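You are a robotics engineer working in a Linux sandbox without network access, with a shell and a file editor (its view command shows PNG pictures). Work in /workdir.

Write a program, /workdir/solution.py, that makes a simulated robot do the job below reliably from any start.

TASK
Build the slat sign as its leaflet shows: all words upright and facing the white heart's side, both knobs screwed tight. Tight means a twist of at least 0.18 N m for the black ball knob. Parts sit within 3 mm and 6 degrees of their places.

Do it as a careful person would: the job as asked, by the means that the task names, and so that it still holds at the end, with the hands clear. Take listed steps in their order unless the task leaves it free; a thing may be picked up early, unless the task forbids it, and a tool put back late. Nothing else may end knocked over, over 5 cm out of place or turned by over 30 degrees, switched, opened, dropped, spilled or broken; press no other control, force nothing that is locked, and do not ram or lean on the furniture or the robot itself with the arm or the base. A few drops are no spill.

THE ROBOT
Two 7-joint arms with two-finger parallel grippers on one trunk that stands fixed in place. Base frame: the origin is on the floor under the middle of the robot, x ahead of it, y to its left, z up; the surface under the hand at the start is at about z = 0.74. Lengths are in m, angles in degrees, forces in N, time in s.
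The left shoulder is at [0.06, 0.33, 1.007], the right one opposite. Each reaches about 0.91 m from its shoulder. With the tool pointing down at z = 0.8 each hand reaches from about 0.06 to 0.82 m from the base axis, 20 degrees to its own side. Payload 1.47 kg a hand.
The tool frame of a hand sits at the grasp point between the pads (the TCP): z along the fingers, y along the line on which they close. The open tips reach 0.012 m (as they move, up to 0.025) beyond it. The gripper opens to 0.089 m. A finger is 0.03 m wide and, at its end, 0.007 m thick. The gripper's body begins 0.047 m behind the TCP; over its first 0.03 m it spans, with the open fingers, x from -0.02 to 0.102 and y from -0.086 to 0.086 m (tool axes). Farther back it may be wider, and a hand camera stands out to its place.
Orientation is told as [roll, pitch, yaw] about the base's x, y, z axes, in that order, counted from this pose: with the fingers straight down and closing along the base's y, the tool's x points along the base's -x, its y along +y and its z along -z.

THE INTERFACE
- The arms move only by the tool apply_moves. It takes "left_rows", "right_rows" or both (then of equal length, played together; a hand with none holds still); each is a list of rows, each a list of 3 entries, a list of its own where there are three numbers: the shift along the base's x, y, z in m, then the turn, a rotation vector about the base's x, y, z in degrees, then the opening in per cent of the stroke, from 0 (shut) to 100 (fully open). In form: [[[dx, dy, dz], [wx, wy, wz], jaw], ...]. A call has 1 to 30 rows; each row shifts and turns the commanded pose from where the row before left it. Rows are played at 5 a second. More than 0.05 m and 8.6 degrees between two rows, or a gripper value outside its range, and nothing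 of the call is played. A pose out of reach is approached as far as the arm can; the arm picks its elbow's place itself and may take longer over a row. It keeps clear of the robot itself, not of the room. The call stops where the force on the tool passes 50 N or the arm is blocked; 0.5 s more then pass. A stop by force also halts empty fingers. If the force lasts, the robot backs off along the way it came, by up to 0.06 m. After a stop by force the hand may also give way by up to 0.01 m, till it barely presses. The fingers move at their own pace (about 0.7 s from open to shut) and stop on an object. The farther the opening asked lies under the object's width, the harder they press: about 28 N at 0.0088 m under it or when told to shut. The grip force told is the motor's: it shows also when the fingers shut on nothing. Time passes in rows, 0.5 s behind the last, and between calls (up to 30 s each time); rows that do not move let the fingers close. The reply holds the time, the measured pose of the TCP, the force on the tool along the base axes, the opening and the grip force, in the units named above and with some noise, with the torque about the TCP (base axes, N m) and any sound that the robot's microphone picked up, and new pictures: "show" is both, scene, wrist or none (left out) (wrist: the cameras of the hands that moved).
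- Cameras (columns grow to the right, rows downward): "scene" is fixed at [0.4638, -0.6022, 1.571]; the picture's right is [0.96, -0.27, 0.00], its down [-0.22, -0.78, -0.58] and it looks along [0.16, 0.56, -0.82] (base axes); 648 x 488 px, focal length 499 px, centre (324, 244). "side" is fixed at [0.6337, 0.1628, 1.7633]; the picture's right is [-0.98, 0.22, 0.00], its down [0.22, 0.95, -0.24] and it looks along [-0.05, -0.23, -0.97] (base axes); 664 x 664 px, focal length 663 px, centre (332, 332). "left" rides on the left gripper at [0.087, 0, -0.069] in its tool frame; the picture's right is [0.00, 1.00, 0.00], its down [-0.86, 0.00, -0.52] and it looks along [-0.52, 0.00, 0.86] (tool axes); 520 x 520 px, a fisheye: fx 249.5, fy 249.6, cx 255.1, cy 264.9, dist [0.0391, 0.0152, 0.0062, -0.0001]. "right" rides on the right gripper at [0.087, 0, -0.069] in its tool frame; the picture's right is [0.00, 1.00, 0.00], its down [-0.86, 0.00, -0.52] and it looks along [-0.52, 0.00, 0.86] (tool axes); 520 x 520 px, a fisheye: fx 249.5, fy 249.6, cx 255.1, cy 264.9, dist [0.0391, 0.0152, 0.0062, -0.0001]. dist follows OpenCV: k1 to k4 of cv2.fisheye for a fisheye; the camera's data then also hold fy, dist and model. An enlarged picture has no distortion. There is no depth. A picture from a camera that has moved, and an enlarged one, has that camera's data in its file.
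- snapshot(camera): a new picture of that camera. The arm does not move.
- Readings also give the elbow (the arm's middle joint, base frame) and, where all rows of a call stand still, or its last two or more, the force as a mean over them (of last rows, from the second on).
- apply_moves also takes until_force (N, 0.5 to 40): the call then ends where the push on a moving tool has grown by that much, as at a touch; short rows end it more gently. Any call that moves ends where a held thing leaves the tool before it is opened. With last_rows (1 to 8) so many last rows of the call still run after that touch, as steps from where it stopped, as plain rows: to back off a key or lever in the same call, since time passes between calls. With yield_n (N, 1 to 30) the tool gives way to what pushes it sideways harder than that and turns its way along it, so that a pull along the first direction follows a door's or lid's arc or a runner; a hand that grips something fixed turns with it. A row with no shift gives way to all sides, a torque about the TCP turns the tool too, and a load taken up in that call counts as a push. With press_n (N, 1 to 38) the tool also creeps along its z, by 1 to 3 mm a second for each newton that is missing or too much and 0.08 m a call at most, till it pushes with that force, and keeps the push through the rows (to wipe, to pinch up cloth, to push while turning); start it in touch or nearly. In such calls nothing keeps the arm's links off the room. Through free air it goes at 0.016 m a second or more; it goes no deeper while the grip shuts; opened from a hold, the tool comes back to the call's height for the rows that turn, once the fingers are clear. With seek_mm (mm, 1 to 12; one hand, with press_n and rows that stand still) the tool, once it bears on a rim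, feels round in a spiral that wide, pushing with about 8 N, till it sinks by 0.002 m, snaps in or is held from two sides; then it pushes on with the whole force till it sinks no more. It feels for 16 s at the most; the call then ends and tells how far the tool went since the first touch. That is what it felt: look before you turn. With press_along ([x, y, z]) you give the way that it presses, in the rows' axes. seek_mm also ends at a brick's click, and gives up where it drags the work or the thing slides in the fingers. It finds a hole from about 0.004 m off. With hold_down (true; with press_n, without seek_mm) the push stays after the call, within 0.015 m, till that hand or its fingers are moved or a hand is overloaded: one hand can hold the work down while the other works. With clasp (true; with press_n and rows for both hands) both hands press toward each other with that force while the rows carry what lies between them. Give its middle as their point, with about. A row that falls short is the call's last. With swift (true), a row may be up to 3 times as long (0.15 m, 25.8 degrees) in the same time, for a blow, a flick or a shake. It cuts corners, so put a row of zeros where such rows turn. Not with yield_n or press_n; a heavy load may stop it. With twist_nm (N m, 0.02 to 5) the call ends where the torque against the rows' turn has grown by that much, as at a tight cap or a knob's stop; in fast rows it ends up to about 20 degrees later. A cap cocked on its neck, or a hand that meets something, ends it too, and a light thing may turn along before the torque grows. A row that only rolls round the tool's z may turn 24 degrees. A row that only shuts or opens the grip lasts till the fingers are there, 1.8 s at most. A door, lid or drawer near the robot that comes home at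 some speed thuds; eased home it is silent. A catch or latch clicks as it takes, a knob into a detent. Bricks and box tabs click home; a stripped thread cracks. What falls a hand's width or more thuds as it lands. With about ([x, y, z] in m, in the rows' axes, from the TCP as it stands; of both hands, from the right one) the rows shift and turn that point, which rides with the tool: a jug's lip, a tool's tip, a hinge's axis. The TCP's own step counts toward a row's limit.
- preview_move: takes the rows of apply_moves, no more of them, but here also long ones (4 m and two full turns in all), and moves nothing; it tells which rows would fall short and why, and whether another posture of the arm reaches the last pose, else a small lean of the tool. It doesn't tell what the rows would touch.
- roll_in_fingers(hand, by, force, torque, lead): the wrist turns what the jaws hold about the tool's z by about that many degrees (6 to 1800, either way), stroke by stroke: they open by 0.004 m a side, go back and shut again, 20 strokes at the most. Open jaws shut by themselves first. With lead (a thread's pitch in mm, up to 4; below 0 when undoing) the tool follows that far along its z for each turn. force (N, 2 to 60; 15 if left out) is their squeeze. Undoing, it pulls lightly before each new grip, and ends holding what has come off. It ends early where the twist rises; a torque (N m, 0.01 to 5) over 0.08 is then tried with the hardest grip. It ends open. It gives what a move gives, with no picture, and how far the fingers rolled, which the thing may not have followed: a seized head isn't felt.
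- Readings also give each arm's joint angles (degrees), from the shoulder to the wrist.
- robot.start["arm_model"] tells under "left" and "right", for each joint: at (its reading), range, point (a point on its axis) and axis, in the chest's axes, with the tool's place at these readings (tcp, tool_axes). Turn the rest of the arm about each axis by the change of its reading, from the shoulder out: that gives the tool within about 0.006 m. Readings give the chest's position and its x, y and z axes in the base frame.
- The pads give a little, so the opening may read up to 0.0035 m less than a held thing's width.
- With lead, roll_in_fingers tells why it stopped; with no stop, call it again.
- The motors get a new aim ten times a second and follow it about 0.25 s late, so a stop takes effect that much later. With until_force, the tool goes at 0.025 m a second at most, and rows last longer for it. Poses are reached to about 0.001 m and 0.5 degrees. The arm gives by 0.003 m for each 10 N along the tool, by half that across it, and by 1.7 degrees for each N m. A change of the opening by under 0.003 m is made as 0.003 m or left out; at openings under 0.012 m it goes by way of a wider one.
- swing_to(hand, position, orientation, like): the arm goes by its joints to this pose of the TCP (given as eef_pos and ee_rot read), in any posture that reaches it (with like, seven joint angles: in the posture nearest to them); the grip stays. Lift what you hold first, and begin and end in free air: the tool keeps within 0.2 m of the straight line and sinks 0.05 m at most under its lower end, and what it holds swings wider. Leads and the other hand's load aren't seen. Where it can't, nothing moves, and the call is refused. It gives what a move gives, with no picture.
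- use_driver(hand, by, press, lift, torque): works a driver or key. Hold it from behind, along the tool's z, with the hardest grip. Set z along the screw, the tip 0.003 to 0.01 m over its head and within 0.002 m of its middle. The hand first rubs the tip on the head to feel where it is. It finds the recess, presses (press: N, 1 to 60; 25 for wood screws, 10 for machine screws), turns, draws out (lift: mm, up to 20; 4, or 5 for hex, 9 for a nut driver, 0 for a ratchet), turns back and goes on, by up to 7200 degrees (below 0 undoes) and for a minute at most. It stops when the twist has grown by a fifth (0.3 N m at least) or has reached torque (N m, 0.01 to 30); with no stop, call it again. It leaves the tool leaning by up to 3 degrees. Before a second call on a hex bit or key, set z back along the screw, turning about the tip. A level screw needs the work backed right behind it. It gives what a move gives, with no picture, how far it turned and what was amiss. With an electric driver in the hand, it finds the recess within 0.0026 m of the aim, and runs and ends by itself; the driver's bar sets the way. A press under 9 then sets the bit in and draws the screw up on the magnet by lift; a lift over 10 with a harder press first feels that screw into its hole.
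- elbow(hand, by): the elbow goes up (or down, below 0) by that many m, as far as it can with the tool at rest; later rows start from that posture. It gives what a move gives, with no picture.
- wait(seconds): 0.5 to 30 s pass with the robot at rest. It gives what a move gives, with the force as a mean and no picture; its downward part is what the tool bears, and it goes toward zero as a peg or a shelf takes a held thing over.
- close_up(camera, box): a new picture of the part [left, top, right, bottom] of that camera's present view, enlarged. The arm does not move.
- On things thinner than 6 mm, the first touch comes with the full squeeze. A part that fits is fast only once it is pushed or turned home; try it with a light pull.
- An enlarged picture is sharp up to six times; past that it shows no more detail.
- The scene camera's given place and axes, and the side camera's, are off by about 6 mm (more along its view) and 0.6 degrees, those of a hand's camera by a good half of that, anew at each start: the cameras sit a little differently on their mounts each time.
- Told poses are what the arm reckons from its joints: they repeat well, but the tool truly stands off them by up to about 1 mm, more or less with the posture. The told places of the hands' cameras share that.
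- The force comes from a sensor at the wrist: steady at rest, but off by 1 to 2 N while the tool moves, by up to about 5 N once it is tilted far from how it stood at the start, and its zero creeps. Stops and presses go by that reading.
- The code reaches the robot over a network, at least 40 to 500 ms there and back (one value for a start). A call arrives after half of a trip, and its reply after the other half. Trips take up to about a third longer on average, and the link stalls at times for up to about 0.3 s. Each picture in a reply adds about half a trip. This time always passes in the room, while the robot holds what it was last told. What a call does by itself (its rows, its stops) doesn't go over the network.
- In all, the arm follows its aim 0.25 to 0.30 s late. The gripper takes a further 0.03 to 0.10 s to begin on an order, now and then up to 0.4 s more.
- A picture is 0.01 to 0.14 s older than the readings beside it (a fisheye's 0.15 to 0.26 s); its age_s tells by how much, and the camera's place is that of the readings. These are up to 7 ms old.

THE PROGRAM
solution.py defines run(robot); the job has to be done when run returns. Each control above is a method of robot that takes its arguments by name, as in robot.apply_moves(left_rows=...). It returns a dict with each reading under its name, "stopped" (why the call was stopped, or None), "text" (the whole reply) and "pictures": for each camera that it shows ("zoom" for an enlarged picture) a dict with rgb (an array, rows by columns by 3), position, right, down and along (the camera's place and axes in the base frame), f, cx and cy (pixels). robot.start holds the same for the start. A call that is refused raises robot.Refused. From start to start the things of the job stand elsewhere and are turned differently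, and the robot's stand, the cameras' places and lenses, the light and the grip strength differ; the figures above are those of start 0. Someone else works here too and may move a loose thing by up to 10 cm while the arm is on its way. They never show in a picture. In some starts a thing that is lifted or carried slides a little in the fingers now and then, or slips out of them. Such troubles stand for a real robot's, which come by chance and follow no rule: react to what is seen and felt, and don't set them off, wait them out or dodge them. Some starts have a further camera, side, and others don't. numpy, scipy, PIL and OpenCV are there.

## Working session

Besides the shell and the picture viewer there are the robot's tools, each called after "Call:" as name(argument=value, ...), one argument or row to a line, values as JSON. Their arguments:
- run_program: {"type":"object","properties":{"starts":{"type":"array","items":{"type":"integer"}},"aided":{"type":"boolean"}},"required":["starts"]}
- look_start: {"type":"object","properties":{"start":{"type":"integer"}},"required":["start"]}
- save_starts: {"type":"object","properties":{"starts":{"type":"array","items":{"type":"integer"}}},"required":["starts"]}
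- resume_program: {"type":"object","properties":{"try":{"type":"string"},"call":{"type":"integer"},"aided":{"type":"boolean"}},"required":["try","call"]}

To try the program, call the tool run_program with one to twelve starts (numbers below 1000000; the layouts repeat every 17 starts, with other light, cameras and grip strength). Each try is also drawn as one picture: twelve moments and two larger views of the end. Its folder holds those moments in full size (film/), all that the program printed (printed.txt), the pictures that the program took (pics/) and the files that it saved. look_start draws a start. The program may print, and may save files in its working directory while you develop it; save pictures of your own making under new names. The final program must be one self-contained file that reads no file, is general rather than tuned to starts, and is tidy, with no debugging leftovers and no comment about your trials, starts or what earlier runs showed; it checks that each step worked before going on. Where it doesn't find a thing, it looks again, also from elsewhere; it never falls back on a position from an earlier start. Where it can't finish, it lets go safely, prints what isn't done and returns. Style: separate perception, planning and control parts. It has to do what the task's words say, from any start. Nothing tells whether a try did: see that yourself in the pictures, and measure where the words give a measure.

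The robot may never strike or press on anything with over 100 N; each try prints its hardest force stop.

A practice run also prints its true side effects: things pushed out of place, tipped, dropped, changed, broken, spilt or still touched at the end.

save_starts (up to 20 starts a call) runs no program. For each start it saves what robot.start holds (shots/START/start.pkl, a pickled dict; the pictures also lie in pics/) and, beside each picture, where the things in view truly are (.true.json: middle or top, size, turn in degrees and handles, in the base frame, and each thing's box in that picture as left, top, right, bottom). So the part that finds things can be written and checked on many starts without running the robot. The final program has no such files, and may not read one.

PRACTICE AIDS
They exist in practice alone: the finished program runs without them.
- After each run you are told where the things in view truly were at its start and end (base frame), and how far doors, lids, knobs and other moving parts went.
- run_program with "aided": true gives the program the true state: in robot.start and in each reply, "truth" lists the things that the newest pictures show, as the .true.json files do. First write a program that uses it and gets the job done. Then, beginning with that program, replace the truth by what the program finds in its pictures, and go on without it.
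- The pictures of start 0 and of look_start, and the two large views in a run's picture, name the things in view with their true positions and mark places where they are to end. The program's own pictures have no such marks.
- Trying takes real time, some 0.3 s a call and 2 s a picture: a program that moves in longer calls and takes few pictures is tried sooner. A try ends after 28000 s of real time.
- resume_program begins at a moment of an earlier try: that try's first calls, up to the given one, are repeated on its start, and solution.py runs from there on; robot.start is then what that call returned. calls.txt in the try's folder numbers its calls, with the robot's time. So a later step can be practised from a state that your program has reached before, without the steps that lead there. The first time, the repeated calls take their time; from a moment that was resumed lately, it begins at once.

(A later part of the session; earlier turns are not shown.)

```bash
cd /workdir && ls && wc -l src/*.py && cat mk.sh && cat src/a_geometry.py src/b_shapes.py
```

```text
__pycache__
cal.pkl
cal1.py
chk.py
dev.py
f.sh
found.pkl
found0.pkl
found1.pkl
g.py
match.pkl
mk.sh
mont.py
o0.txt
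o1.txt
pics
runs
shots
solution.py
src
start0
t1.py
t10.py
t11.py
t12.py
t13.py
t14.py
t15.py
t16.py
t17.py
t18.py
t19.py
t2.py
t20.py
t21.py
t22.py
t23.py
t24.py
t3.py
t4.py
t5.py
t6.py
t7.py
t8.py
t9.py
trace.py
v
words.pkl
x1.py
x2.py
x3.py
x4.py
x5.py
x6.py
xlib.py
  100 src/a_geometry.py
  211 src/b_shapes.py
  209 src/c_camera.py
  133 src/d_fit.py
  166 src/e_find.py
  136 src/e_orient.py
   68 src/f_scene.py
   66 src/g_arm.py
   98 src/h_grasp.py
  224 src/i_plan.py
  119 src/j_rig.py
  168 src/k_skills.py
  151 src/l_job.py
 1849 total
#!/bin/bash
cd /workdir; cat src/*.py trace.py $1 > solution.py; python3 -m py_compile solution.py
"""Builds the slat sign: two posts on the foot, four slats, the top rail, two knobs.

The file has five parts: geometry, the parts' shapes, perception, planning and control.
Lengths are in m and angles in degrees; a pose is a 4 x 4 matrix in the base frame.
"""
import functools
import itertools
from dataclasses import dataclass, field, replace

import cv2
import numpy as np
from scipy import ndimage
from scipy.optimize import least_squares
from scipy.spatial.transform import Rotation


class Setback(Exception):
    """A step didn't work out; the text says what is amiss."""


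# ======================================================================================
# Geometry
# ======================================================================================

EX, EY, EZ = np.eye(3)
TOOL_DOWN = np.diag([-1.0, 1.0, -1.0])
HANDS = ("left", "right")
SIDE = {"left": 1.0, "right": -1.0}
OTHER = {"left": "right", "right": "left"}


def unit(v):
    v = np.asarray(v, float)
    return v / (np.linalg.norm(v, axis=-1, keepdims=True) + 1e-12)


def rot(vector):
    """Rotation matrix of a rotation vector."""
    return cv2.Rodrigues(np.radians(np.asarray(vector, float)))[0]


def rotvec(matrix):
    return Rotation.from_matrix(matrix[:3, :3]).as_rotvec(degrees=True)


def pose(position=(0, 0, 0), rotation=None):
    result = np.eye(4)
    result[:3, 3] = position
    if rotation is not None:
        result[:3, :3] = rotation
    return result


HALF_TURN = pose(rotation=np.diag([-1.0, -1.0, 1.0]))


def inverse(p):
    return pose(-p[:3, :3].T @ p[:3, 3], p[:3, :3].T)


def apply(p, points):
    return np.asarray(points, float) @ p[:3, :3].T + p[:3, 3]


def shifted(p, shift):
    return pose(p[:3, 3] + shift, p[:3, :3])


def turned(p, vector, about):
    """The pose p, turned by a rotation vector about a point."""
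    r = rot(vector)
    return pose(about + r @ (p[:3, 3] - about), r @ p[:3, :3])


def axes_zx(z, x):
    """Axes with this z and an x as near to the given one as can be."""
    z = unit(z)
    x = unit(x - z * (z @ x))
    return np.stack([x, np.cross(z, x), z], axis=1)


def angle_between(a, b):
    return float(np.degrees(np.arccos(np.clip(unit(a) @ unit(b), -1, 1))))


def heading(v):
    return float(np.degrees(np.arctan2(v[1], v[0])))


def pose_gap(a, b):
    """Distance and angle between two poses."""
    cosine = (np.trace(a[:3, :3].T @ b[:3, :3]) - 1) / 2
    return np.linalg.norm(a[:3, 3] - b[:3, 3]), np.degrees(np.arccos(np.clip(cosine, -1, 1)))


def pointing_down(yaw, lean=0.0):
    """Tool axes with the fingers down; a lean above 0 raises the camera's side."""
    return rot(EZ * yaw) @ TOOL_DOWN @ rot(EY * lean)


# ======================================================================================
# Shapes of the parts and of the hand
# ======================================================================================

BOARD_THICKNESS = 0.009
TENON_X = 0.095  # from the foot's middle; the studs and the rail's holes are as far apart
FOOT_HEIGHT = 0.022
TENON_HEIGHT = 0.022
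POST_HEIGHT = 0.13
POST_TOP = FOOT_HEIGHT + POST_HEIGHT
STUD_HEIGHT = 0.024
SLAT_HEIGHT = 0.032
RAIL_HEIGHT = 0.014
KNOB_WAIST = 0.0143  # the height of a knob's middle over its base


@dataclass(eq=False)
class Shape:
    """A part in its own frame.

    Each row of edges is a spot on an edge: its place, the normals of the two faces that
    meet there, the radius by which it is rounded, whether it shows as a crease when both
    faces are seen, and whether it is on the part's outside. A round part has no edges.
    """
    kind: str
    boxes: list
    edges: np.ndarray = None
    surface: np.ndarray = None  # points all over it

    def __post_init__(self):
        self.middle, self.size = np.mean(self.boxes[0], axis=0), np.ptp(self.boxes[0], axis=0)
        self.corners = np.concatenate([box_corners(box) for box in self.boxes])
        if self.surface is None:
            self.surface = np.concatenate([box_surface(*box, 0.012) for box in self.boxes])


@dataclass(eq=False)
class Part:
    name: str
    shape: Shape
    colour: str
    pose: np.ndarray = None  # None while it isn't known
    seat: np.ndarray = None  # its place in the foot's frame, once it is built in

    @property
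    def middle(self):
        return apply(self.pose, self.shape.middle)

    @property
    def solids(self):
        return [(self.pose, box) for box in self.shape.boxes]


def edge_spots(start, end, normal_a, normal_b, radius=0.0, crease=True, outer=True):
    count = int(np.clip(np.linalg.norm(np.subtract(end, start)) / 0.00237, 3, 24))
    share = 0.06 + 0.88 * (np.arange(count)[:, None] + 0.5) / count
    rest = np.r_[unit(normal_a), unit(normal_b), radius, crease, outer]
    return np.c_[(1 - share) * start + share * end, np.tile(rest, (count, 1))]


def prism_edges(outline, bottom, top, radius=0.0, outer=True):
    """Edges of an upright prism with a counter-clockwise outline."""
    points = np.c_[outline, np.zeros(len(outline))]
    normals = unit(np.cross(np.roll(points, -1, axis=0) - points, EZ))
    rows = []
    for k, (a, b) in enumerate(zip(points, np.roll(points, -1, axis=0))):
        rows.append(edge_spots(a + EZ * top, b + EZ * top, normals[k], EZ, radius, outer=outer))
        rows.append(edge_spots(a + EZ * bottom, b + EZ * bottom, normals[k], -EZ, radius, outer=outer))
        if np.cross(normals[k - 1], normals[k])[2] > 0:
            rows.append(edge_spots(a + EZ * bottom, a + EZ * top, normals[k - 1], normals[k], radius, outer=outer))
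    return np.concatenate(rows)


def box_edges(box, radius=0.0, outer=True):
    (x0, y0, z0), (x1, y1, z1) = np.add(box, [[radius], [-radius]])
    return prism_edges([(x0, y0), (x1, y0), (x1, y1), (x0, y1)], z0, z1, radius, outer)


def hole_edges(middle, radius, facing):
    spokes = [rot(EZ * angle) @ EX for angle in range(0, 360, 15)]
    return np.array([np.r_[middle + spoke * radius, facing, -spoke, 0, True, False] for spoke in spokes])


def lathe_edges(profile, outer=True):
    """Edges of a convex turned body with a flat base; they show only as its outline."""
    points = np.array([(r, 0, z) for r, z in profile])
    normals = [-EZ] + [unit(np.cross(EY, b - a)) for a, b in zip(points, points[1:])] + [EZ]
    rims = np.array([np.r_[p, a, b, 0, False, outer] for p, a, b in zip(points, normals, normals[1:]) if p[0] > 0.001])
    flanks = np.concatenate([edge_spots(a, b, rot(EZ * -5) @ n, rot(EZ * 5) @ n, 0, False, outer)
                             for a, b, n in zip(points, points[1:], normals[1:])])
    rows = np.r_[rims, flanks]
    return np.concatenate([np.c_[(rows[:, :9].reshape(-1, 3) @ rot(EZ * angle).T).reshape(-1, 9), rows[:, 9:]]
                           for angle in range(0, 360, 10)])


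def centred_box(size, middle=(0, 0, 0)):
    return np.array([np.subtract(middle, np.divide(size, 2)), np.add(middle, np.divide(size, 2))])


def box_corners(box):
    return np.array(list(itertools.product(*np.transpose(box))))


def box_surface(low, high, step):
    """Points that cover the faces of a box."""
    ticks = [np.linspace(a, b, int(np.ceil((b - a) / step)) + 1) for a, b in zip(low, high)]
    points = np.stack(np.meshgrid(*ticks, indexing="ij"), axis=-1).reshape(-1, 3)
    return points[np.any(np.isclose(points, low) | np.isclose(points, high), axis=1)]


def box_distance(points, place, box):
    """How far the points are outside a placed box; below 0 inside it."""
    excess = np.abs((points - apply(place, np.mean(box, axis=0))) @ place[:3, :3]) - np.ptp(box, axis=0) / 2
    return np.linalg.norm(np.maximum(excess, 0), axis=-1) + np.minimum(excess.max(axis=-1), 0)


def foot_shape():
    """The origin is under the middle; the heart is on the side of -y."""
    body = centred_box((0.24, 0.076, FOOT_HEIGHT), EZ * FOOT_HEIGHT / 2)
    tenons = [centred_box((0.012, 0.012, 0.02), (s * TENON_X, 0, FOOT_HEIGHT + 0.01)) for s in (-1, 1)]
    edges = [box_edges(body, 0.0017)] + [box_edges(tenon, outer=False) for tenon in tenons]
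    return Shape("foot", [body] + tenons, np.concatenate(edges))


def post_shape():
    """The origin is under the middle; the groove faces +x."""
    half = [(0.009, 0.005), (0.016, 0.005), (0.016, 0.013), (-0.016, 0.013)]
    outline = [(x, -y) for x, y in half[::-1]] + half
    top = POST_HEIGHT + STUD_HEIGHT
    stud = lathe_edges(((0.003, POST_HEIGHT), (0.003, top - 0.001), (0.0022, top)), outer=False)
    boxes = [centred_box((0.032, 0.026, POST_HEIGHT), EZ * POST_HEIGHT / 2),
             centred_box((0.0042, 0.0042, STUD_HEIGHT), EZ * (top - STUD_HEIGHT / 2))]
    return Shape("post", boxes, np.r_[prism_edges(outline, 0, POST_HEIGHT), stud])


def slat_shape():
    """The word is on the side of -y and upright when z is up."""
    body = centred_box((0.171, 0.009, SLAT_HEIGHT))
    return Shape("slat", [body], box_edges(body, 0.0008))


def rail_shape():
    body = centred_box((0.24, 0.034, RAIL_HEIGHT))
    holes = [hole_edges(EX * s * TENON_X + up * RAIL_HEIGHT / 2, 0.0035, up) for s in (-1, 1) for up in (EZ, -EZ)]
    return Shape("rail", [body], np.concatenate([box_edges(body)] + holes))


def knob_shape():
    """The hole faces -z."""
    heights, radii = (-KNOB_WAIST, -0.0123, -0.0054, 0.0058, KNOB_WAIST), (0.00995, 0.00995, 0.01385, 0.0137, 0.0063)
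    z = np.interp(np.linspace(0, 4, 25), range(5), heights)
    profile = np.c_[np.interp(z, heights, radii), 0 * z, z]
    surface = np.concatenate([profile @ rot(EZ * angle) for angle in range(0, 360, 5)])
    return Shape("knob", [centred_box((0.027, 0.027, 2 * KNOB_WAIST))], surface=surface)


def board_shape():
    """The origin is in the middle of the top; the pegs of the slat rack are on the side of +y."""
    body = centred_box((0.34, 0.68, BOARD_THICKNESS), -EZ * BOARD_THICKNESS / 2)
    pegs = [centred_box((0.008, 0.012, 0.012), (-0.105 + 0.06 * slot + aside, y, 0.006))
            for slot in range(4) for aside in (-0.0095, 0.0095) for y in (0.185, 0.305)]
    return Shape("board", [body] + pegs, box_edges(body))


def leaflet_shape():
    """The origin is in the middle of the lower edge; the print faces -x."""
    sheet = centred_box((0.002, 0.42, 0.3), (0.001, 0, 0.151))
    return Shape("leaflet", [sheet], box_edges(sheet))


FOOT, POST, SLAT, RAIL, KNOB = foot_shape(), post_shape(), slat_shape(), rail_shape(), knob_shape()
BOARD, LEAFLET = board_shape(), leaflet_shape()
LEAFLET_LEAN = 30.0
EASEL = np.array([(0, -0.21, -0.1), (0.15, 0.21, 0.305)])  # the leaflet with the space behind it
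BENCH = np.array([(-0.22, -0.7, -0.1), (0.7, 0.7, -BOARD_THICKNESS)])  # in the board's frame


def tip_reach(opening):
    """How far the fingertips reach beyond the TCP at an opening."""
    return float(np.interp(opening, [0.0, 0.028, 0.053, 0.07, 0.089], [0.0248, 0.0238, 0.0207, 0.0173, 0.012]))


def finger_boxes(opening):
    half, tip = opening / 2, tip_reach(opening)
    knuckle = np.interp(opening, [0.0, 0.028, 0.089], [0.055, 0.068, 0.087])
    boxes = [((-0.015, half, tip - 0.015), (0.015, half + 0.009, tip)),
             ((-0.015, half, tip - 0.04), (0.015, half + 0.013, tip - 0.015)),
             ((-0.015, half, tip - 0.06), (0.015, half + 0.028, tip - 0.036)),
             ((-0.013, 0.012, -0.09), (0.013, knuckle, tip - 0.05))]
    return [np.sort(np.multiply(box, (1, side, 1)), axis=0) for box in boxes for side in (-1, 1)]


STROKE = 0.089
ARM_RADIUS = 0.065
PALM = np.array([(-0.028, -0.054, -0.12), (0.028, 0.054, -0.047)])
HAND_BOXES = np.array([PALM,
                       [(-0.045, -0.054, -0.25), (0.045, 0.054, -0.12)],  # wrist
                       [(-0.058, -0.03, -0.122), (-0.028, 0.03, -0.081)],  # the gripper's drive
                       [(0.028, -0.012, -0.13), (0.09, 0.012, -0.085)],  # the camera's strut
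                       [(0.074, -0.024, -0.105), (0.108, 0.024, -0.067)]])  # camera


@dataclass
class Load:
    """A part in a hand."""
    hand: str
    part: Part
    pose: np.ndarray  # in the tool's frame
    width: float
```

```bash
cd /workdir && cat src/g_arm.py src/h_grasp.py src/i_plan.py
```

```text
# ======================================================================================
# Planning: the arms
# ======================================================================================


class Arm:
    """Kinematics of one arm, from the model that the robot gives."""

    def __init__(self, model, chest):
        self.at = np.array(model["at"])
        self.low, self.high = np.array(model["range"], float).T
        self.points = apply(chest, model["point"])
        self.axes = unit(np.array(model["axis"]) @ chest[:3, :3].T)
        self.tool = chest @ pose(model["tcp"], Rotation.from_matrix(np.transpose(model["tool_axes"])).as_matrix())
        self.shoulder = self.points[0]
        self.postures = {}

    def forward(self, joints):
        """The tool's pose, and a point on each joint's axis and that axis."""
        r, t = np.eye(3), np.zeros(3)
        points, axes = np.empty((7, 3)), np.empty((7, 3))
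        for k, change in enumerate(joints - self.at):
            points[k], axes[k] = r @ self.points[k] + t, r @ self.axes[k]
            r = r @ rot(self.axes[k] * change)
            t = points[k] - r @ self.points[k]
        return pose(t, r) @ self.tool, points, axes

    def links(self, joints):
        """Points along the arm, from its foot to the wrist; the last six are on the forearm."""
        points = self.forward(joints)[1]
        corners = [self.shoulder - 0.25 * EZ, self.shoulder, points[2], points[3], points[5], points[6]]
        return np.concatenate([np.linspace(a, b, count + 1)[1:]
                               for a, b, count in zip(corners, corners[1:], (4, 5, 1, 5, 1))])

    def posture(self, tool):
        """Joint angles that reach a pose with the elbow up and away from the joints' ends, or None."""
        key = np.round(tool * 1000).astype(int).tobytes()
        if key not in self.postures:
            self.postures[key] = self.solve(tool)
        return self.postures[key]

    def solve(self, tool, least_bend=32.0):
        out = tool[:3, 3] - 0.247 * tool[:3, 2] - self.shoulder
        if not 0.17 < np.linalg.norm(out) < 0.73:
            return None
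        joints = np.array([heading(out) * self.axes[0, 2], 0.0, 0.0, 100.0, 0.0, 80.0, 0.0])
        now, _, axes = self.forward(joints)
        joints[6] = (heading(tool[:3, 1]) - heading(now[:3, 1])) * np.sign(axes[6, 2])
        for step in range(40):
            joints[6] = (joints[6] + 180) % 360 - 180
            now, points, axes = self.forward(joints)
            error = np.r_[(tool[:3, 3] - now[:3, 3]) / 0.3, cv2.Rodrigues(tool[:3, :3] @ now[:3, :3].T)[0].ravel()]
            slope = np.c_[np.cross(axes, now[:3, 3] - points) / 0.3, axes].T
            excess = joints[6] - np.clip(joints[6], -160, 160)
            if np.linalg.norm(error) < 0.002 and abs(excess) < 2:
                break
            spare = np.eye(7)[6] * (abs(excess) > 0 and step > 6) + np.eye(7)[2] * (0.02 if step > 6 else 1.0)
            slope, error = np.r_[slope, [spare]], np.r_[error, -np.radians(excess) * spare[6]]
            change = np.degrees(np.linalg.solve(slope.T @ slope + 0.002 * np.eye(7), slope.T @ error))
            joints += change * min(1.0, 25 / (np.abs(change).max() + 1e-9))
            joints[3] = max(joints[3], least_bend)
        else:
            return None
        return joints if np.all((joints > self.low + 8) & (joints < self.high - 8)) else None


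# ======================================================================================
# Planning: grasps and seats
# ======================================================================================

FINGER_GAP = 0.006  # between each open finger and the part
HOVER = 0.04  # how far over a grasp the hand stops to look


@dataclass(eq=False)
class Grasp:
    tool: np.ndarray  # the tool's pose in the part's frame
    width: float
    cost: float = 0.0


def opening_for(width):
    return min(width + 2 * FINGER_GAP, STROKE)


def over(tool, height=HOVER):
    """The tool drawn up from a grasp, in the plane of its pads."""
    return shifted(tool, height * unit(EZ - tool[:3, 1] * tool[2, 1]))


def grasp_family(shape, closing, sides, heights, alongs=(0.0,), leans=(0,)):
    """Grasps that close along one direction and come from the given sides.

    A spot just inside the pads' lowest edge or corner lies so far toward that side (height)
    and so far along it, from the part's middle.
    """
    width = 2 * 0.014 if shape is KNOB else abs(shape.size @ closing)
    grasps = []
    for side, height, along, lean, flip in itertools.product(sides, heights, alongs, leans, (1, -1)):
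        y, z = flip * closing, -rot(closing * lean) @ side
        x = np.cross(y, z)
        spot = shape.middle + side * height + np.cross(closing, side) * along
        tcp = spot - z * (tip_reach(width) - 0.006) + x * 0.009 * np.clip(2 * x @ side, -1, 1)
        cost = abs(lean) / 60 + 10 * abs(along) + 100 * (height - min(heights))
        grasps.append(Grasp(pose(tcp, np.stack([x, y, z], axis=1)), width, cost))
    return grasps


# Grasps with which a part is built in.
FITTING_GRASPS = {
    FOOT: grasp_family(FOOT, EY, [EZ], [0.001], (0, -0.02, 0.02, -0.04, 0.04)),
    POST: [replace(grasp, cost=grasp.cost + 0.25 * (1 - grasp.tool[0, 0]) + 60 * (grasp.width - 0.026))
           for closing in (EY, EX) for grasp in grasp_family(POST, closing, [EZ], [0.039], leans=(0, -15, 15))],
    SLAT: grasp_family(SLAT, EY, [EZ], [0.007], (0, -0.012, 0.012, -0.03, 0.03)),
    RAIL: grasp_family(RAIL, EY, [EZ, -EZ], [0.0025], (0, -0.02, 0.02, -0.04, 0.04)),
    KNOB: [grasp for yaw in range(0, 180, 30) for grasp in grasp_family(KNOB, rot(EZ * yaw) @ EY, [EZ], [0.0])],
}
# Further grasps, with which it is turned upright.
LEANS = (0, -20, 20, -35, 35, -45, 45, -55, 55)
ALONGS = (0, -0.025, 0.025, -0.05, 0.05)
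TURNING_GRASPS = {
    FOOT: [],
    POST: [grasp for closing, side in ((EY, EX), (EX, EY))
           for grasp in grasp_family(POST, closing, [side, -side], [0.0, 0.006], (0, -0.02, 0.02, -0.04, 0.04), LEANS)],
    SLAT: (grasp_family(SLAT, EY, [EZ, -EZ], [0.002, 0.008], ALONGS, LEANS)
           + grasp_family(SLAT, EZ, [EY, -EY], [0.002, 0.0045, 0.0065], ALONGS, LEANS)),
    RAIL: (grasp_family(RAIL, EY, [EZ, -EZ], [0.0025, 0.005], ALONGS, LEANS)
           + grasp_family(RAIL, EZ, [EY, -EY], [0.003], ALONGS, LEANS)),
    KNOB: grasp_family(KNOB, EY, [rot(EY * turn) @ EZ for turn in range(-220, 40, 10)], [0.0, 0.0015, 0.003]),
}
# The directions of a part that may point up when it is set down, from the best to the worst.
UPS = {
    FOOT: [EZ],
    POST: [EZ, EX, -EX, EY, -EY],
    SLAT: [EZ, EX, -EX, -EZ, EY, -EY],
    RAIL: [EZ, -EZ, EX, -EX, EY, -EY],
    KNOB: [EZ, rot(EY * -18) @ EZ, -EX],  # let go with a slight tilt, it rocks onto its base
}


def seats_of(part, scene):
    """The poses in the foot's frame that the leaflet allows for a part."""
    if part.shape is SLAT:
        return [pose(EZ * (FOOT_HEIGHT + SLAT_HEIGHT * (scene.slats.index(part) + 0.5)))]
    if part.shape is RAIL:
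        return [pose(EZ * (POST_TOP + RAIL_HEIGHT / 2), rot(turn)) for turn in 180 * np.eye(4, 3)]
    if part.shape is POST:
        seats = [pose((-TENON_X, 0, FOOT_HEIGHT))]
    else:
        seats = [pose((-TENON_X, 0, POST_TOP + RAIL_HEIGHT + KNOB_WAIST), rot(EZ * yaw)) for yaw in range(0, 360, 90)]
    taken = [other.seat[0, 3] for other in scene.built if other.shape is part.shape]
    return [seat for seat in seats + [HALF_TURN @ seat for seat in seats] if seat[0, 3] not in taken]


def entry_pose(part, seat, scene):
    """The pose over its seat at which a part first meets the tenon, the grooves or the studs."""
    if part.shape is POST:
        return scene.foot.pose @ shifted(seat, EZ * TENON_HEIGHT)
    mouth = (0.0125, 0, POST_HEIGHT) if part.shape is SLAT else (0, 0, POST_HEIGHT + STUD_HEIGHT)
    a, b = (apply(post.pose, mouth) for post in sorted(scene.posts, key=lambda post: post.seat[0, 3]))
    position = (a + b) / 2 + (b - a) / 2 * seat[0, 3] / TENON_X + EZ * part.shape.size[2] / 2
    return pose(position, axes_zx(EZ, b - a) @ seat[:3, :3])


# ======================================================================================
# Planning: transfers and viewpoints
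# ======================================================================================

CRUISE = NOMINAL_TABLE_Z + 0.245  # a travelling hand and its load stay above this height
PARK = {hand: pose((0.3, 0.5 * SIDE[hand], 1.08), pointing_down(180)) for hand in HANDS}
EASY_REACH = 0.66  # from a shoulder, measured level


@dataclass
class Transfer:
    """One hand takes a part to its seat in the sign or, failing that, to a place on the board."""
    hand: str
    grasp: Grasp
    seat: np.ndarray = None
    place: np.ndarray = None


@functools.lru_cache(maxsize=None)
def hand_points(opening):
    """Points that cover the hand, and the room that each of them needs."""
    boxes = finger_boxes(opening) + list(HAND_BOXES)
    tips = np.concatenate([box_surface(*box, 0.007) for box in boxes[:4]])
    rest = np.concatenate([box_surface(*box, 0.016) for box in boxes[4:]])
    return np.r_[tips, rest], np.r_[np.full(len(tips), 0.0015), np.full(len(rest), 0.006)]


class Obstacles:
    def __init__(self, solids):
        self.solids = solids
        corners = np.array([apply(place, box_corners(box)) for place, box in solids])
        self.low, self.high = corners.min(axis=1), corners.max(axis=1)

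    def crowding(self, points, margins=0.0, roomy=0.015):
        """0 where the points have ample room, about 1 for each solid that they graze, infinite in a clash."""
        reach = np.max(margins) + roomy
        near = np.all((self.low < points.max(axis=0) + reach) & (self.high > points.min(axis=0) - reach), axis=1)
        total = 0.0
        for k in np.flatnonzero(near):
            room = np.min(box_distance(points, *self.solids[k]) - margins)
            if room < 0:
                return np.inf
            total += max(1 - room / roomy, 0) ** 2
        return total

    def hand_crowding(self, tool, opening):
        points, margins = hand_points(round(opening, 4))
        return self.crowding(apply(tool, points), margins)


class Planner:
    def __init__(self, scene, arms):
        self.scene, self.arms = scene, arms

    def obstacles(self, hand, *without):
        """The things on the table, the bench with the walls beside it, the arms' feet and the parked arm."""
        beside = [BENCH + [(-0.5, side * 1.4, 0), (0, side * 1.4, 1)] for side in (-1, 1)]
        robot = [centred_box((0.15, 0.15, 0.4), arm.shoulder - 0.13 * EZ) for arm in self.arms.values()]
        robot += [centred_box((0.3, 1.0, 0.1), (0, 0, 0.72)), centred_box((0.3, 0.2, 0.6), PARK[OTHER[hand]][:3, 3] + 0.27 * EZ)]
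        return Obstacles([(self.scene.board, box) for box in [BENCH] + beside] + self.scene.solids(*without)
                         + [(pose(), box) for box in robot])

    def within_reach(self, hand, tool):
        """The tool, drawn toward the shoulder as far as the arm needs; None if that doesn't help."""
        arm = self.arms[hand]
        inward = unit((arm.shoulder - tool[:3, 3]) * (1, 1, 0))
        nearer = (shifted(tool, inward * pull) for pull in (0, 0.015, 0.03, 0.05, 0.08, 0.12))
        return next((place for place in nearer if arm.posture(place) is not None), None)

    def way_up(self, hand, tool, load=None):
        """Poses from this one up to where the hand can travel."""
        points = hand_points(0.0)[0]
        if load:
            points = np.r_[points, apply(load.pose, load.part.shape.corners)]
        top = shifted(tool, EZ * max(CRUISE - apply(tool, points)[:, 2].min(), 0))
        reached = self.within_reach(hand, top)
        way = (top if reached is None else reached)[:3, 3] - tool[:3, 3]
        return [shifted(tool, way * (share ** 2, share ** 2, share)) for share in np.linspace(0, 1, 2 + int(way[2] / 0.04))]

    def arm_cost(self, hand, tool, obstacles):
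        """How awkward a pose is for the arm; infinite if it can't take it."""
        arm = self.arms[hand]
        joints = arm.posture(tool)
        if joints is None:
            return np.inf
        return (ramp(joints[3], 70, 30) + 0.6 * ramp(abs(joints[6]), 110, 165) + ramp(abs(joints[2]), 0, 40)
                + obstacles.crowding(arm.links(joints)[-6:], ARM_RADIUS))

    def visit_cost(self, load, tool, obstacles):
        """How awkward it is to come down to a pose and take or leave a load there."""
        if tool[2, 2] > -0.42 or abs(tool[2, 1]) > 0.6:
            return np.inf
        opening, cost = opening_for(load.width), 2 * (1 + tool[2, 2]) ** 2

        def terms():
            yield 0.5 * obstacles.hand_crowding(tool, opening)
            yield 0.5 * obstacles.hand_crowding(tool, load.width)
            yield self.arm_cost(load.hand, tool, obstacles)
            way = self.way_up(load.hand, over(tool), load)
            yield 0.3 * self.arm_cost(load.hand, way[-1], obstacles)
            for place in [over(tool, HOVER / 2)] + way:
                yield 0.1 * obstacles.hand_crowding(place, opening)

        for term in terms():
            cost += term
            if cost == np.inf:
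                break
        return cost

    def picks(self, part, place, grasps):
        """The ways to take a part from a place, each a cost, a hand and a grasp; the cheapest first."""
        found = []
        for hand in HANDS:
            obstacles = self.obstacles(hand, part)
            for grasp in grasps:
                load = Load(hand, part, inverse(grasp.tool), grasp.width)
                found.append((grasp.cost + self.visit_cost(load, place @ grasp.tool, obstacles), hand, grasp))
        return sorted((pick for pick in found if pick[0] < np.inf), key=lambda pick: pick[0])

    def direct_transfer(self, part, place):
        best, best_cost = None, np.inf
        obstacles = {hand: self.obstacles(hand, part) for hand in HANDS}
        for pick_cost, hand, grasp in self.picks(part, place, FITTING_GRASPS[part.shape]):
            load = Load(hand, part, inverse(grasp.tool), grasp.width)
            for seat in seats_of(part, self.scene) if pick_cost < best_cost else ():
                entry = entry_pose(part, seat, self.scene)
                depth = min(entry[2, 3] - (self.scene.foot.pose @ seat)[2, 3], 0.03)
                tool = shifted(entry, -EZ * depth) @ grasp.tool
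                cost = pick_cost + self.visit_cost(load, tool, obstacles[hand])
                if cost < best_cost:
                    best, best_cost = Transfer(hand, grasp, seat=seat), cost
        return best

    def free_places(self, part, up):
        """Poses on the board with this direction of the part upward; those with most room first."""
        shape, board = part.shape, self.scene.board
        others = Obstacles([solid for solid in self.scene.solids(part) if solid[1] is not BOARD.boxes[0]])
        spots = apply(board, [(x, y, 0) for x in np.linspace(-0.14, 0.14, 11) for y in np.linspace(-0.3, 0.3, 21)])
        room = np.min([box_distance(spots, *solid) for solid in others.solids], axis=0)
        merit = np.minimum(room, 0.1) - 0.15 * np.linalg.norm(spots[:, :2] - (0.44, 0), axis=1)
        lying = axes_zx(up, EZ if abs(up[0]) > 0.5 else EX).T
        for spot, yaw in itertools.product(spots[spread_out(spots, merit, 0.05, 16)], range(0, 360, 30)):
            turn = rot(EZ * yaw) @ lying
            place = pose(spot + EZ * np.max((shape.middle - shape.surface) @ up) - turn @ shape.middle, turn)
            points = apply(place, shape.surface)
            on_board = np.all(np.abs(apply(inverse(board), points)[:, :2]) < BOARD.size[:2] / 2)
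            if on_board and others.crowding(points, 0.02) < np.inf:
                yield place

    def set_downs(self, part, picks, places):
        """For each of the places that one of the picks serves, its cost and the transfer."""
        obstacles = {hand: self.obstacles(hand, part) for hand in HANDS}
        for place in places:
            best, best_cost, failures = None, np.inf, 0
            for pick_cost, hand, grasp in picks:
                tool = place @ grasp.tool
                if pick_cost < best_cost and tool[2, 2] < -0.42 and abs(tool[2, 1]) < 0.1 and failures < 12:
                    cost = pick_cost + self.visit_cost(Load(hand, part, inverse(grasp.tool), grasp.width), tool, obstacles[hand])
                    failures += cost >= best_cost
                    if cost < best_cost:
                        best, best_cost = Transfer(hand, grasp, place=place), cost
            if best:
                yield best_cost, best

    def regrasps(self, part, place):
        """Transfers that set a part down elsewhere; those that leave it most nearly upright first."""
        picks = self.picks(part, place, FITTING_GRASPS[part.shape] + TURNING_GRASPS[part.shape])
        for up in UPS[part.shape]:
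            usable = [pick for pick in picks if up @ pick[2].tool[:3, 2] < -0.42 and abs(up @ pick[2].tool[:3, 1]) < 0.1]
            options = self.set_downs(part, usable, self.free_places(part, up) if usable else ())
            for _ in range(3):
                yield from (transfer for _, transfer in sorted(itertools.islice(options, 14), key=lambda o: o[0])[:4])

    def next_transfer(self, part, place, spare):
        """The first transfer of a chain that brings a part to its seat with at most so many stops."""
        direct = self.direct_transfer(part, place)
        if direct or not spare:
            return direct
        return next((transfer for transfer in self.regrasps(part, place)
                     if self.next_transfer(part, transfer.place, spare - 1)), None)

    def site_strain(self, foot):
        """How far a sign on this foot would be from being easy to build; 0 if it is."""
        ends = apply(foot, [EX * TENON_X, -EX * TENON_X, (0, 0, 0)])
        reach = np.array([np.linalg.norm((ends - arm.shoulder)[:, :2], axis=1) for arm in self.arms.values()])
        leaflet_room = box_distance(ends + EZ * POST_TOP, self.scene.leaflet, EASEL).min()
        return max(reach[:, :2].min(axis=0).max() - EASY_REACH, reach[:, 2].max() - EASY_REACH - 0.01, 0.1 - leaflet_room, 0)

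    def better_site(self):
        """The least move of the foot after which the sign is easy to build, or None."""
        foot, board = self.scene.foot, self.scene.board
        others = Obstacles([solid for solid in self.scene.solids(foot) if solid[1] is not BOARD.boxes[0]])
        steps = np.linspace(-0.15, 0.15, 31)
        changes = sorted(itertools.product(steps, steps, range(-50, 51, 25)), key=lambda c: np.hypot(*c[:2]) + abs(c[2]) / 1500)
        places = (shifted(turned(foot.pose, EZ * yaw, foot.middle), (x, y, 0)) for x, y, yaw in changes)
        places = (place for place in places if not self.site_strain(shifted(place, EX * 0.005))
                  and np.all(np.abs(apply(inverse(board) @ place, FOOT.corners)[:, :2]) < BOARD.size[:2] / 2 + 0.01)
                  and others.crowding(apply(place, FOOT.surface), 0.025) < np.inf)
        picks = self.picks(foot, foot.pose, FITTING_GRASPS[FOOT])
        return next((transfer for _, transfer in self.set_downs(foot, picks, places)), None)

    def deepest(self, load, tool, depth):
        """How far, up to that depth, the hand can go down from a pose and open there."""
        obstacles = self.obstacles(load.hand, load.part)
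        for step in np.arange(0.02, depth, 0.002):
            if obstacles.hand_crowding(shifted(tool, -EZ * step), opening_for(load.width)) == np.inf:
                return step - 0.002
        return depth

    def viewpoint(self, hand, target, bearing, yaw_now):
        """A travelling pose from which the hand's camera sees a point from about this bearing, or None."""
        options = []
        for swerve, distance, twist in itertools.product((0, -25, 25, -50, 50), (0.19, 0.14, 0.09, 0.04), range(-90, 91, 30)):
            yaw = bearing + swerve + twist + 180
            turn = pointing_down(yaw)
            eye = target + rot(EZ * (bearing + swerve)) @ EX * distance
            tool = pose(np.r_[(eye - turn @ CAMERA_MOUNT[:3, 3])[:2], CRUISE + 0.03], turn)
            cost = abs(twist) / 4000 + abs((yaw - yaw_now + 180) % 360 - 180) / 3000 - distance * np.cos(np.radians(swerve))
            options.append((cost, tool))
        obstacles = self.obstacles(hand)
        return next((tool for _, tool in sorted(options, key=lambda option: option[0])
                     if self.arm_cost(hand, tool, obstacles) < 1.3 and not obstacles.hand_crowding(tool, STROKE)), None)
```

```bash
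cd /workdir && cat src/j_rig.py src/k_skills.py
```

```text
# ======================================================================================
# Control: plain moves and pictures
# ======================================================================================

SETTLE = 4  # still rows after which the arm is at rest


class Rig:
    """The robot with its latest readings."""

    def __init__(self, robot):
        self.robot = robot
        self.readings = dict(robot.start)
        chest = pose(self.readings["chest position"], np.transpose(self.readings["chest axes"]))
        self.arms = {hand: Arm(self.readings["arm_model"][hand], chest) for hand in HANDS}
        self.calibration = {hand: Calibration() for hand in HANDS}
        self.aim = {hand: self.tool(hand) for hand in HANDS}
        self.opening = {hand: STROKE for hand in HANDS}
        self.lens = {hand: self.snapshot(hand) for hand in HANDS}

    def tool(self, hand):
        turn = Rotation.from_euler("xyz", self.readings[hand + "_ee_rot"], degrees=True)
        return pose(self.readings[hand + "_eef_pos"], turn.as_matrix() @ TOOL_DOWN)

    def width(self, hand):
        return self.readings[hand + "_grip_width"]

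    def joints(self, hand):
        return np.array(self.readings[hand + "_joint angles"])

    def call(self, name, **arguments):
        try:
            reply = getattr(self.robot, name)(**arguments)
        except self.robot.Refused as refusal:
            raise Setback(f"{name} was refused: {refusal}") from refusal
        self.readings.update(reply)
        trace_call(self, name, arguments, reply)  #DEV
        return reply

    def rows(self, hand, goal, step, turn_step=8.0):
        """Rows that take the hand's aim straight to a goal."""
        shift, turn = goal[:3, 3] - self.aim[hand][:3, 3], rotvec(goal @ inverse(self.aim[hand]))
        count = int(max(np.linalg.norm(shift) / step, np.linalg.norm(turn) / turn_step) + 0.999)
        self.aim[hand] = goal
        return [[(shift / count).tolist(), (turn / count).tolist()] for _ in range(count)]

    def play(self, rows, rest, **options):
        """Plays each hand's rows, then holds still for some. Gives why it was stopped, or None."""
        count = max(max(map(len, rows.values())) + rest, 1)
        full = {hand + "_rows": [row + [100 * self.opening[hand] / STROKE]
                                 for row in own + [[[0, 0, 0], [0, 0, 0]]] * (count - len(own))]
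                for hand, own in rows.items()}
        for first in range(0, count, 30):
            stopped = self.call("apply_moves", **{key: own[first:first + 30] for key, own in full.items()}, **options)["stopped"]
            if stopped:
                self.aim.update({hand: self.tool(hand) for hand in rows})
                return stopped
        return None

    def move(self, hand, *goals, step=0.04, rest=0):
        """Moves through free air."""
        stopped = self.play({hand: [row for goal in goals for row in self.rows(hand, goal, step)]}, rest)
        if stopped or pose_gap(self.aim[hand], self.tool(hand))[0] > 0.015:
            self.aim[hand] = self.tool(hand)
            raise Setback(f"the {hand} hand didn't get there: {stopped or 'out of reach'}")

    def home_in(self, hand, goal):
        """Moves to a pose as exactly as the arm can."""
        self.move(hand, goal, step=0.004, rest=SETTLE)
        for _ in range(2):
            gap, angle = pose_gap(goal, self.tool(hand))
            print("      home", round(gap * 1000, 2), round(angle, 2))  #DEV
            if gap < 0.0004 and angle < 0.2:
                break
            self.aim[hand] = self.tool(hand)
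            self.move(hand, goal, rest=SETTLE)

    def feel(self, hand, goal, force, step=0.005):
        """Moves toward a pose until the hand meets that force. Gives how far it stopped short."""
        self.play({hand: self.rows(hand, goal, step)}, 1, until_force=force)
        return pose_gap(goal, self.tool(hand))[0]

    def set_opening(self, hand, opening):
        self.opening[hand] = opening
        self.play({hand: []}, 2)

    def swing(self, hand, goal):
        posture = self.arms[hand].posture(goal)
        if posture is None:
            raise Setback(f"the {hand} hand can't reach {goal[:3, 3].round(2)}")
        angles = Rotation.from_matrix(goal[:3, :3] @ TOOL_DOWN).as_euler("xyz", degrees=True)
        stopped = self.call("swing_to", hand=hand, position=goal[:3, 3].tolist(), orientation=angles.tolist(),
                            like=posture.tolist())["stopped"]
        self.aim[hand] = self.tool(hand) if stopped else goal
        if stopped:
            raise Setback(f"the {hand} hand didn't get there: {stopped}")

    def view_of(self, hand, picture):
        arm_points = np.concatenate([arm.links(self.joints(name)) for name, arm in self.arms.items()])
        view = View(picture, self.width(hand), self.calibration[hand], arm_points)
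        trace_view(self, hand, view, picture)  #DEV
        return view

    def snapshot(self, hand):
        return self.view_of(hand, self.call("snapshot", camera=hand)["pictures"][hand])

    def close_up(self, hand, points, margin=0.015):
        """An enlarged view of the points."""
        lens, calibration = self.lens[hand], self.calibration[hand]
        local = apply(inverse(self.tool(hand) @ calibration.mount @ calibration.offset), points)
        pixels = lens.pixels_of(local)
        spare = margin * lens.focal[0] / np.linalg.norm(local, axis=1, keepdims=True)
        low, high = (pixels - spare).min(axis=0), (pixels + spare).max(axis=0)
        half = int(np.clip((high - low).max() / 2, 40, 200))
        x, y = np.clip((low + high) / 2, half, np.array(lens.rgb.shape[1::-1]) - half).astype(int).tolist()
        reply = self.call("close_up", camera=hand, box=[x - half, y - half, x + half, y + half])
        return self.view_of(hand, reply["pictures"]["zoom"])


# ======================================================================================
# Control: looking, picking and setting down
# ======================================================================================

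# Where the left hand looks from in a survey: x, y and yaw. The right one mirrors them.
STATIONS = [(0.42, 0.38, 25), (0.42, 0.38, 110), (0.42, 0.38, 195), (0.42, 0.38, 280), (0.6, 0.36, 180),
            (0.58, 0.1, 180), (0.4, 0.1, 265), (0.4, 0.1, 180), (0.4, 0.1, 95), (0.4, 0.1, 10)]


class Hands:
    """Moves over the table, one hand at a time, and keeps the scene up to date."""

    def __init__(self, robot):
        self.rig, self.scene = Rig(robot), Scene()
        self.planner = Planner(self.scene, self.rig.arms)
        self.load = None
        self.surveys = 0

    def rise(self, hand):
        load = self.load if self.load and self.load.hand == hand else None
        way = self.planner.way_up(hand, self.rig.aim[hand], load)
        if pose_gap(way[0], way[-1])[0] > 0.01:
            self.rig.move(hand, *way, step=0.03 if load else 0.045)

    def park(self, hand):
        if pose_gap(self.rig.tool(hand), PARK[hand])[0] > 0.01:
            self.rise(hand)
            self.rig.swing(hand, PARK[hand])

    def go(self, hand, tool):
        """Travels over everything to a pose, and comes to rest there."""
        self.park(OTHER[hand])
        self.rise(hand)
        way = self.planner.way_up(hand, tool, self.load)
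        self.rig.swing(hand, way[-1])
        self.rig.move(hand, *way[::-1], step=0.03, rest=SETTLE)
        self.check_grip()

    def survey(self):
        """Looks over the whole table with both hands, each time from slightly other places."""
        rig, scene = self.rig, self.scene
        ahead, twist = ((0, 0), (0.04, 15), (-0.04, -15))[self.surveys % 3]
        self.surveys += 1
        views, tools, finger_views = ({hand: [] for hand in HANDS} for _ in range(3))
        for number, stations in enumerate(zip(STATIONS, STATIONS[::-1])):
            goals = {hand: pose((x + ahead, SIDE[hand] * y, CRUISE + 0.055), pointing_down(SIDE[hand] * (yaw + twist)))
                     for hand, (x, y, yaw) in zip(HANDS, stations)}
            for hand in HANDS if number == 0 else ():
                self.rise(hand)
                rig.swing(hand, goals[hand])
                rig.opening[hand] = STROKE
            rig.play({hand: rig.rows(hand, goals[hand], 0.045) for hand in HANDS}, SETTLE)
            for hand, station in zip(HANDS, stations):
                views[hand].append(rig.snapshot(hand))
                tools[hand].append(rig.tool(hand))
                if station is STATIONS[-1] and scene.board is None:
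                    finger_views[hand] = [rig.close_up(hand, apply(rig.tool(hand), [(0, y, 0)]), 0.028) for y in (-0.047, 0.047)]
        both = views["left"] + views["right"]
        if scene.board is None:
            heights = {}
            for hand in HANDS:
                rig.calibration[hand], heights[hand] = calibrate(views[hand], tools[hand], finger_views[hand])
            board_z = np.mean(list(heights.values()))
            scene.leaflet, scene.board = find_leaflet(both, board_z - BOARD_THICKNESS), find_board(both, board_z)
        scene.find_parts(both)

    def look_at(self, points, bearings):
        """Close views of the points from each bearing, by the hand that is best placed."""
        target = (points.min(axis=0) + points.max(axis=0)) / 2
        hand = min(HANDS, key=lambda name: np.linalg.norm(target - self.rig.arms[name].shoulder)
                   + 0.3 * np.linalg.norm(target - self.rig.tool(name)[:3, 3]))
        views = []
        for bearing in bearings:
            tool = self.planner.viewpoint(hand, target, bearing, heading(-self.rig.tool(hand)[:3, 0]))
            if tool is not None:
                self.rig.opening[hand] = STROKE
                self.go(hand, tool)
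                views.append(self.rig.close_up(hand, points))
        if not views:
            raise Setback(f"no hand can look at {target.round(2)}")
        return views

    def inspect(self, part):
        """Measures how a loose part lies."""
        if part.pose is None:
            raise Setback(f"the {part.name} isn't in sight")
        bearing = heading(part.pose[:3, :3] @ (0.4, 1, 0.6))
        turns = (0, 120, 240) if part.shape is KNOB else (0, 180)
        views = self.look_at(apply(part.pose, part.shape.corners), [bearing + turn for turn in turns])
        fit, _ = examine(part, views, self.scene.solids(part))
        trace_fit("exam", part, fit)  #DEV
        if fit.quality < FOUND:
            raise Setback(f"the {part.name} isn't where it was")
        part.pose = fit.pose
        if part.shape is KNOB:
            part.pose = pose(part.middle, axes_zx(fit.pose[:3, 2], 0.001 * EX - EZ))

    def check_grip(self):
        if self.load and abs(self.rig.width(self.load.hand) - self.load.width) > 0.0045:
            raise Setback(f"the {self.load.part.name} isn't in the fingers as it should be")

    def pick(self, part, hand, grasp):
        rig = self.rig
        self.rise(hand)
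        rig.opening[hand] = opening_for(grasp.width)
        self.go(hand, over(part.pose @ grasp.tool))
        view = rig.close_up(hand, apply(part.pose, part.shape.corners))
        fit = self.scene.refit(part, [view], SLIDE, 0.005)
        if fit.quality < FOUND:
            raise Setback(f"the {part.name} isn't where it was")
        part.pose, tool = fit.pose, fit.pose @ grasp.tool
        rig.move(hand, over(tool, HOVER - 0.005))
        short = rig.feel(hand, tool, force=6)
        if short > 0.004:
            raise Setback(f"the fingers met something on their way to the {part.name}")
        rig.set_opening(hand, 0.0)
        if abs(rig.width(hand) - grasp.width) > 0.0045:
            rig.set_opening(hand, opening_for(max(grasp.width, rig.width(hand))))
            raise Setback(f"the fingers didn't get hold of the {part.name}")
        slid = apply(inverse(rig.tool(hand)), tool[:3, 3]) * (1, 0, 1)
        self.load = Load(hand, part, shifted(inverse(grasp.tool), slid), grasp.width)
        rig.move(hand, shifted(rig.aim[hand], EZ * 0.02), step=0.007)
        self.check_grip()

    def measure_load(self, also=np.zeros((0, 3))):
        """Measures how the load sits in the fingers. Gives the view, which shows those other points too."""
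        load, part = self.load, self.load.part
        view = self.rig.close_up(load.hand, np.r_[apply(self.rig.tool(load.hand) @ load.pose, part.shape.corners), also])
        fits = [fit_edges(part.shape, part.colour, view.tool @ load.pose, [view], SHIFT if part.shape is KNOB else ANY_MOVE,
                          reach, finest=0.0005) for reach in (0.002, 0.01)]
        fit = max(fits, key=lambda f: f.evidence + 6 * (f is fits[0]))
        trace_fit("held", replace(part, pose=view.tool @ load.pose), fit); print("      in hand", pp(inverse(load.pose) @ inverse(view.tool) @ fit.pose), [f.evidence for f in fits])  #DEV
        if fit.quality < FOUND:
            raise Setback(f"the {part.name} isn't in the fingers as it should be")
        load.pose = inverse(view.tool) @ fit.pose
        return view

    def let_go(self):
        load, rig = self.load, self.rig
        load.part.pose, self.load = rig.tool(load.hand) @ load.pose, None
        rig.set_opening(load.hand, opening_for(max(load.width, rig.width(load.hand))))
        rig.move(load.hand, over(rig.aim[load.hand]), step=0.01)
        self.rise(load.hand)

    def set_down(self, place, measure=True):
        load = self.load
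        self.go(load.hand, shifted(place, EZ * 0.03) @ inverse(load.pose))
        if measure:
            self.measure_load()
            self.rig.home_in(load.hand, shifted(place, EZ * 0.006) @ inverse(load.pose))
        self.rig.feel(load.hand, shifted(place, -EZ * 0.008) @ inverse(load.pose), force=3, step=0.001)
        self.let_go()

    def free_hands(self):
        """Puts away what is held, and lifts both hands clear."""
        load = self.load
        if load and self.rig.width(load.hand) < 0.003:
            self.load = None
        elif load:
            grasp = Grasp(inverse(load.pose), load.width)
            places = self.planner.free_places(load.part, min(UPS[load.part.shape], key=lambda up: up @ grasp.tool[:3, 2]))
            options = (transfer.place for _, transfer in self.planner.set_downs(load.part, [(0, load.hand, grasp)], places))
            load.width = self.rig.width(load.hand)
            self.set_down(next(options, load.part.pose), measure=False)
        for hand in HANDS:
            self.rise(hand)
```

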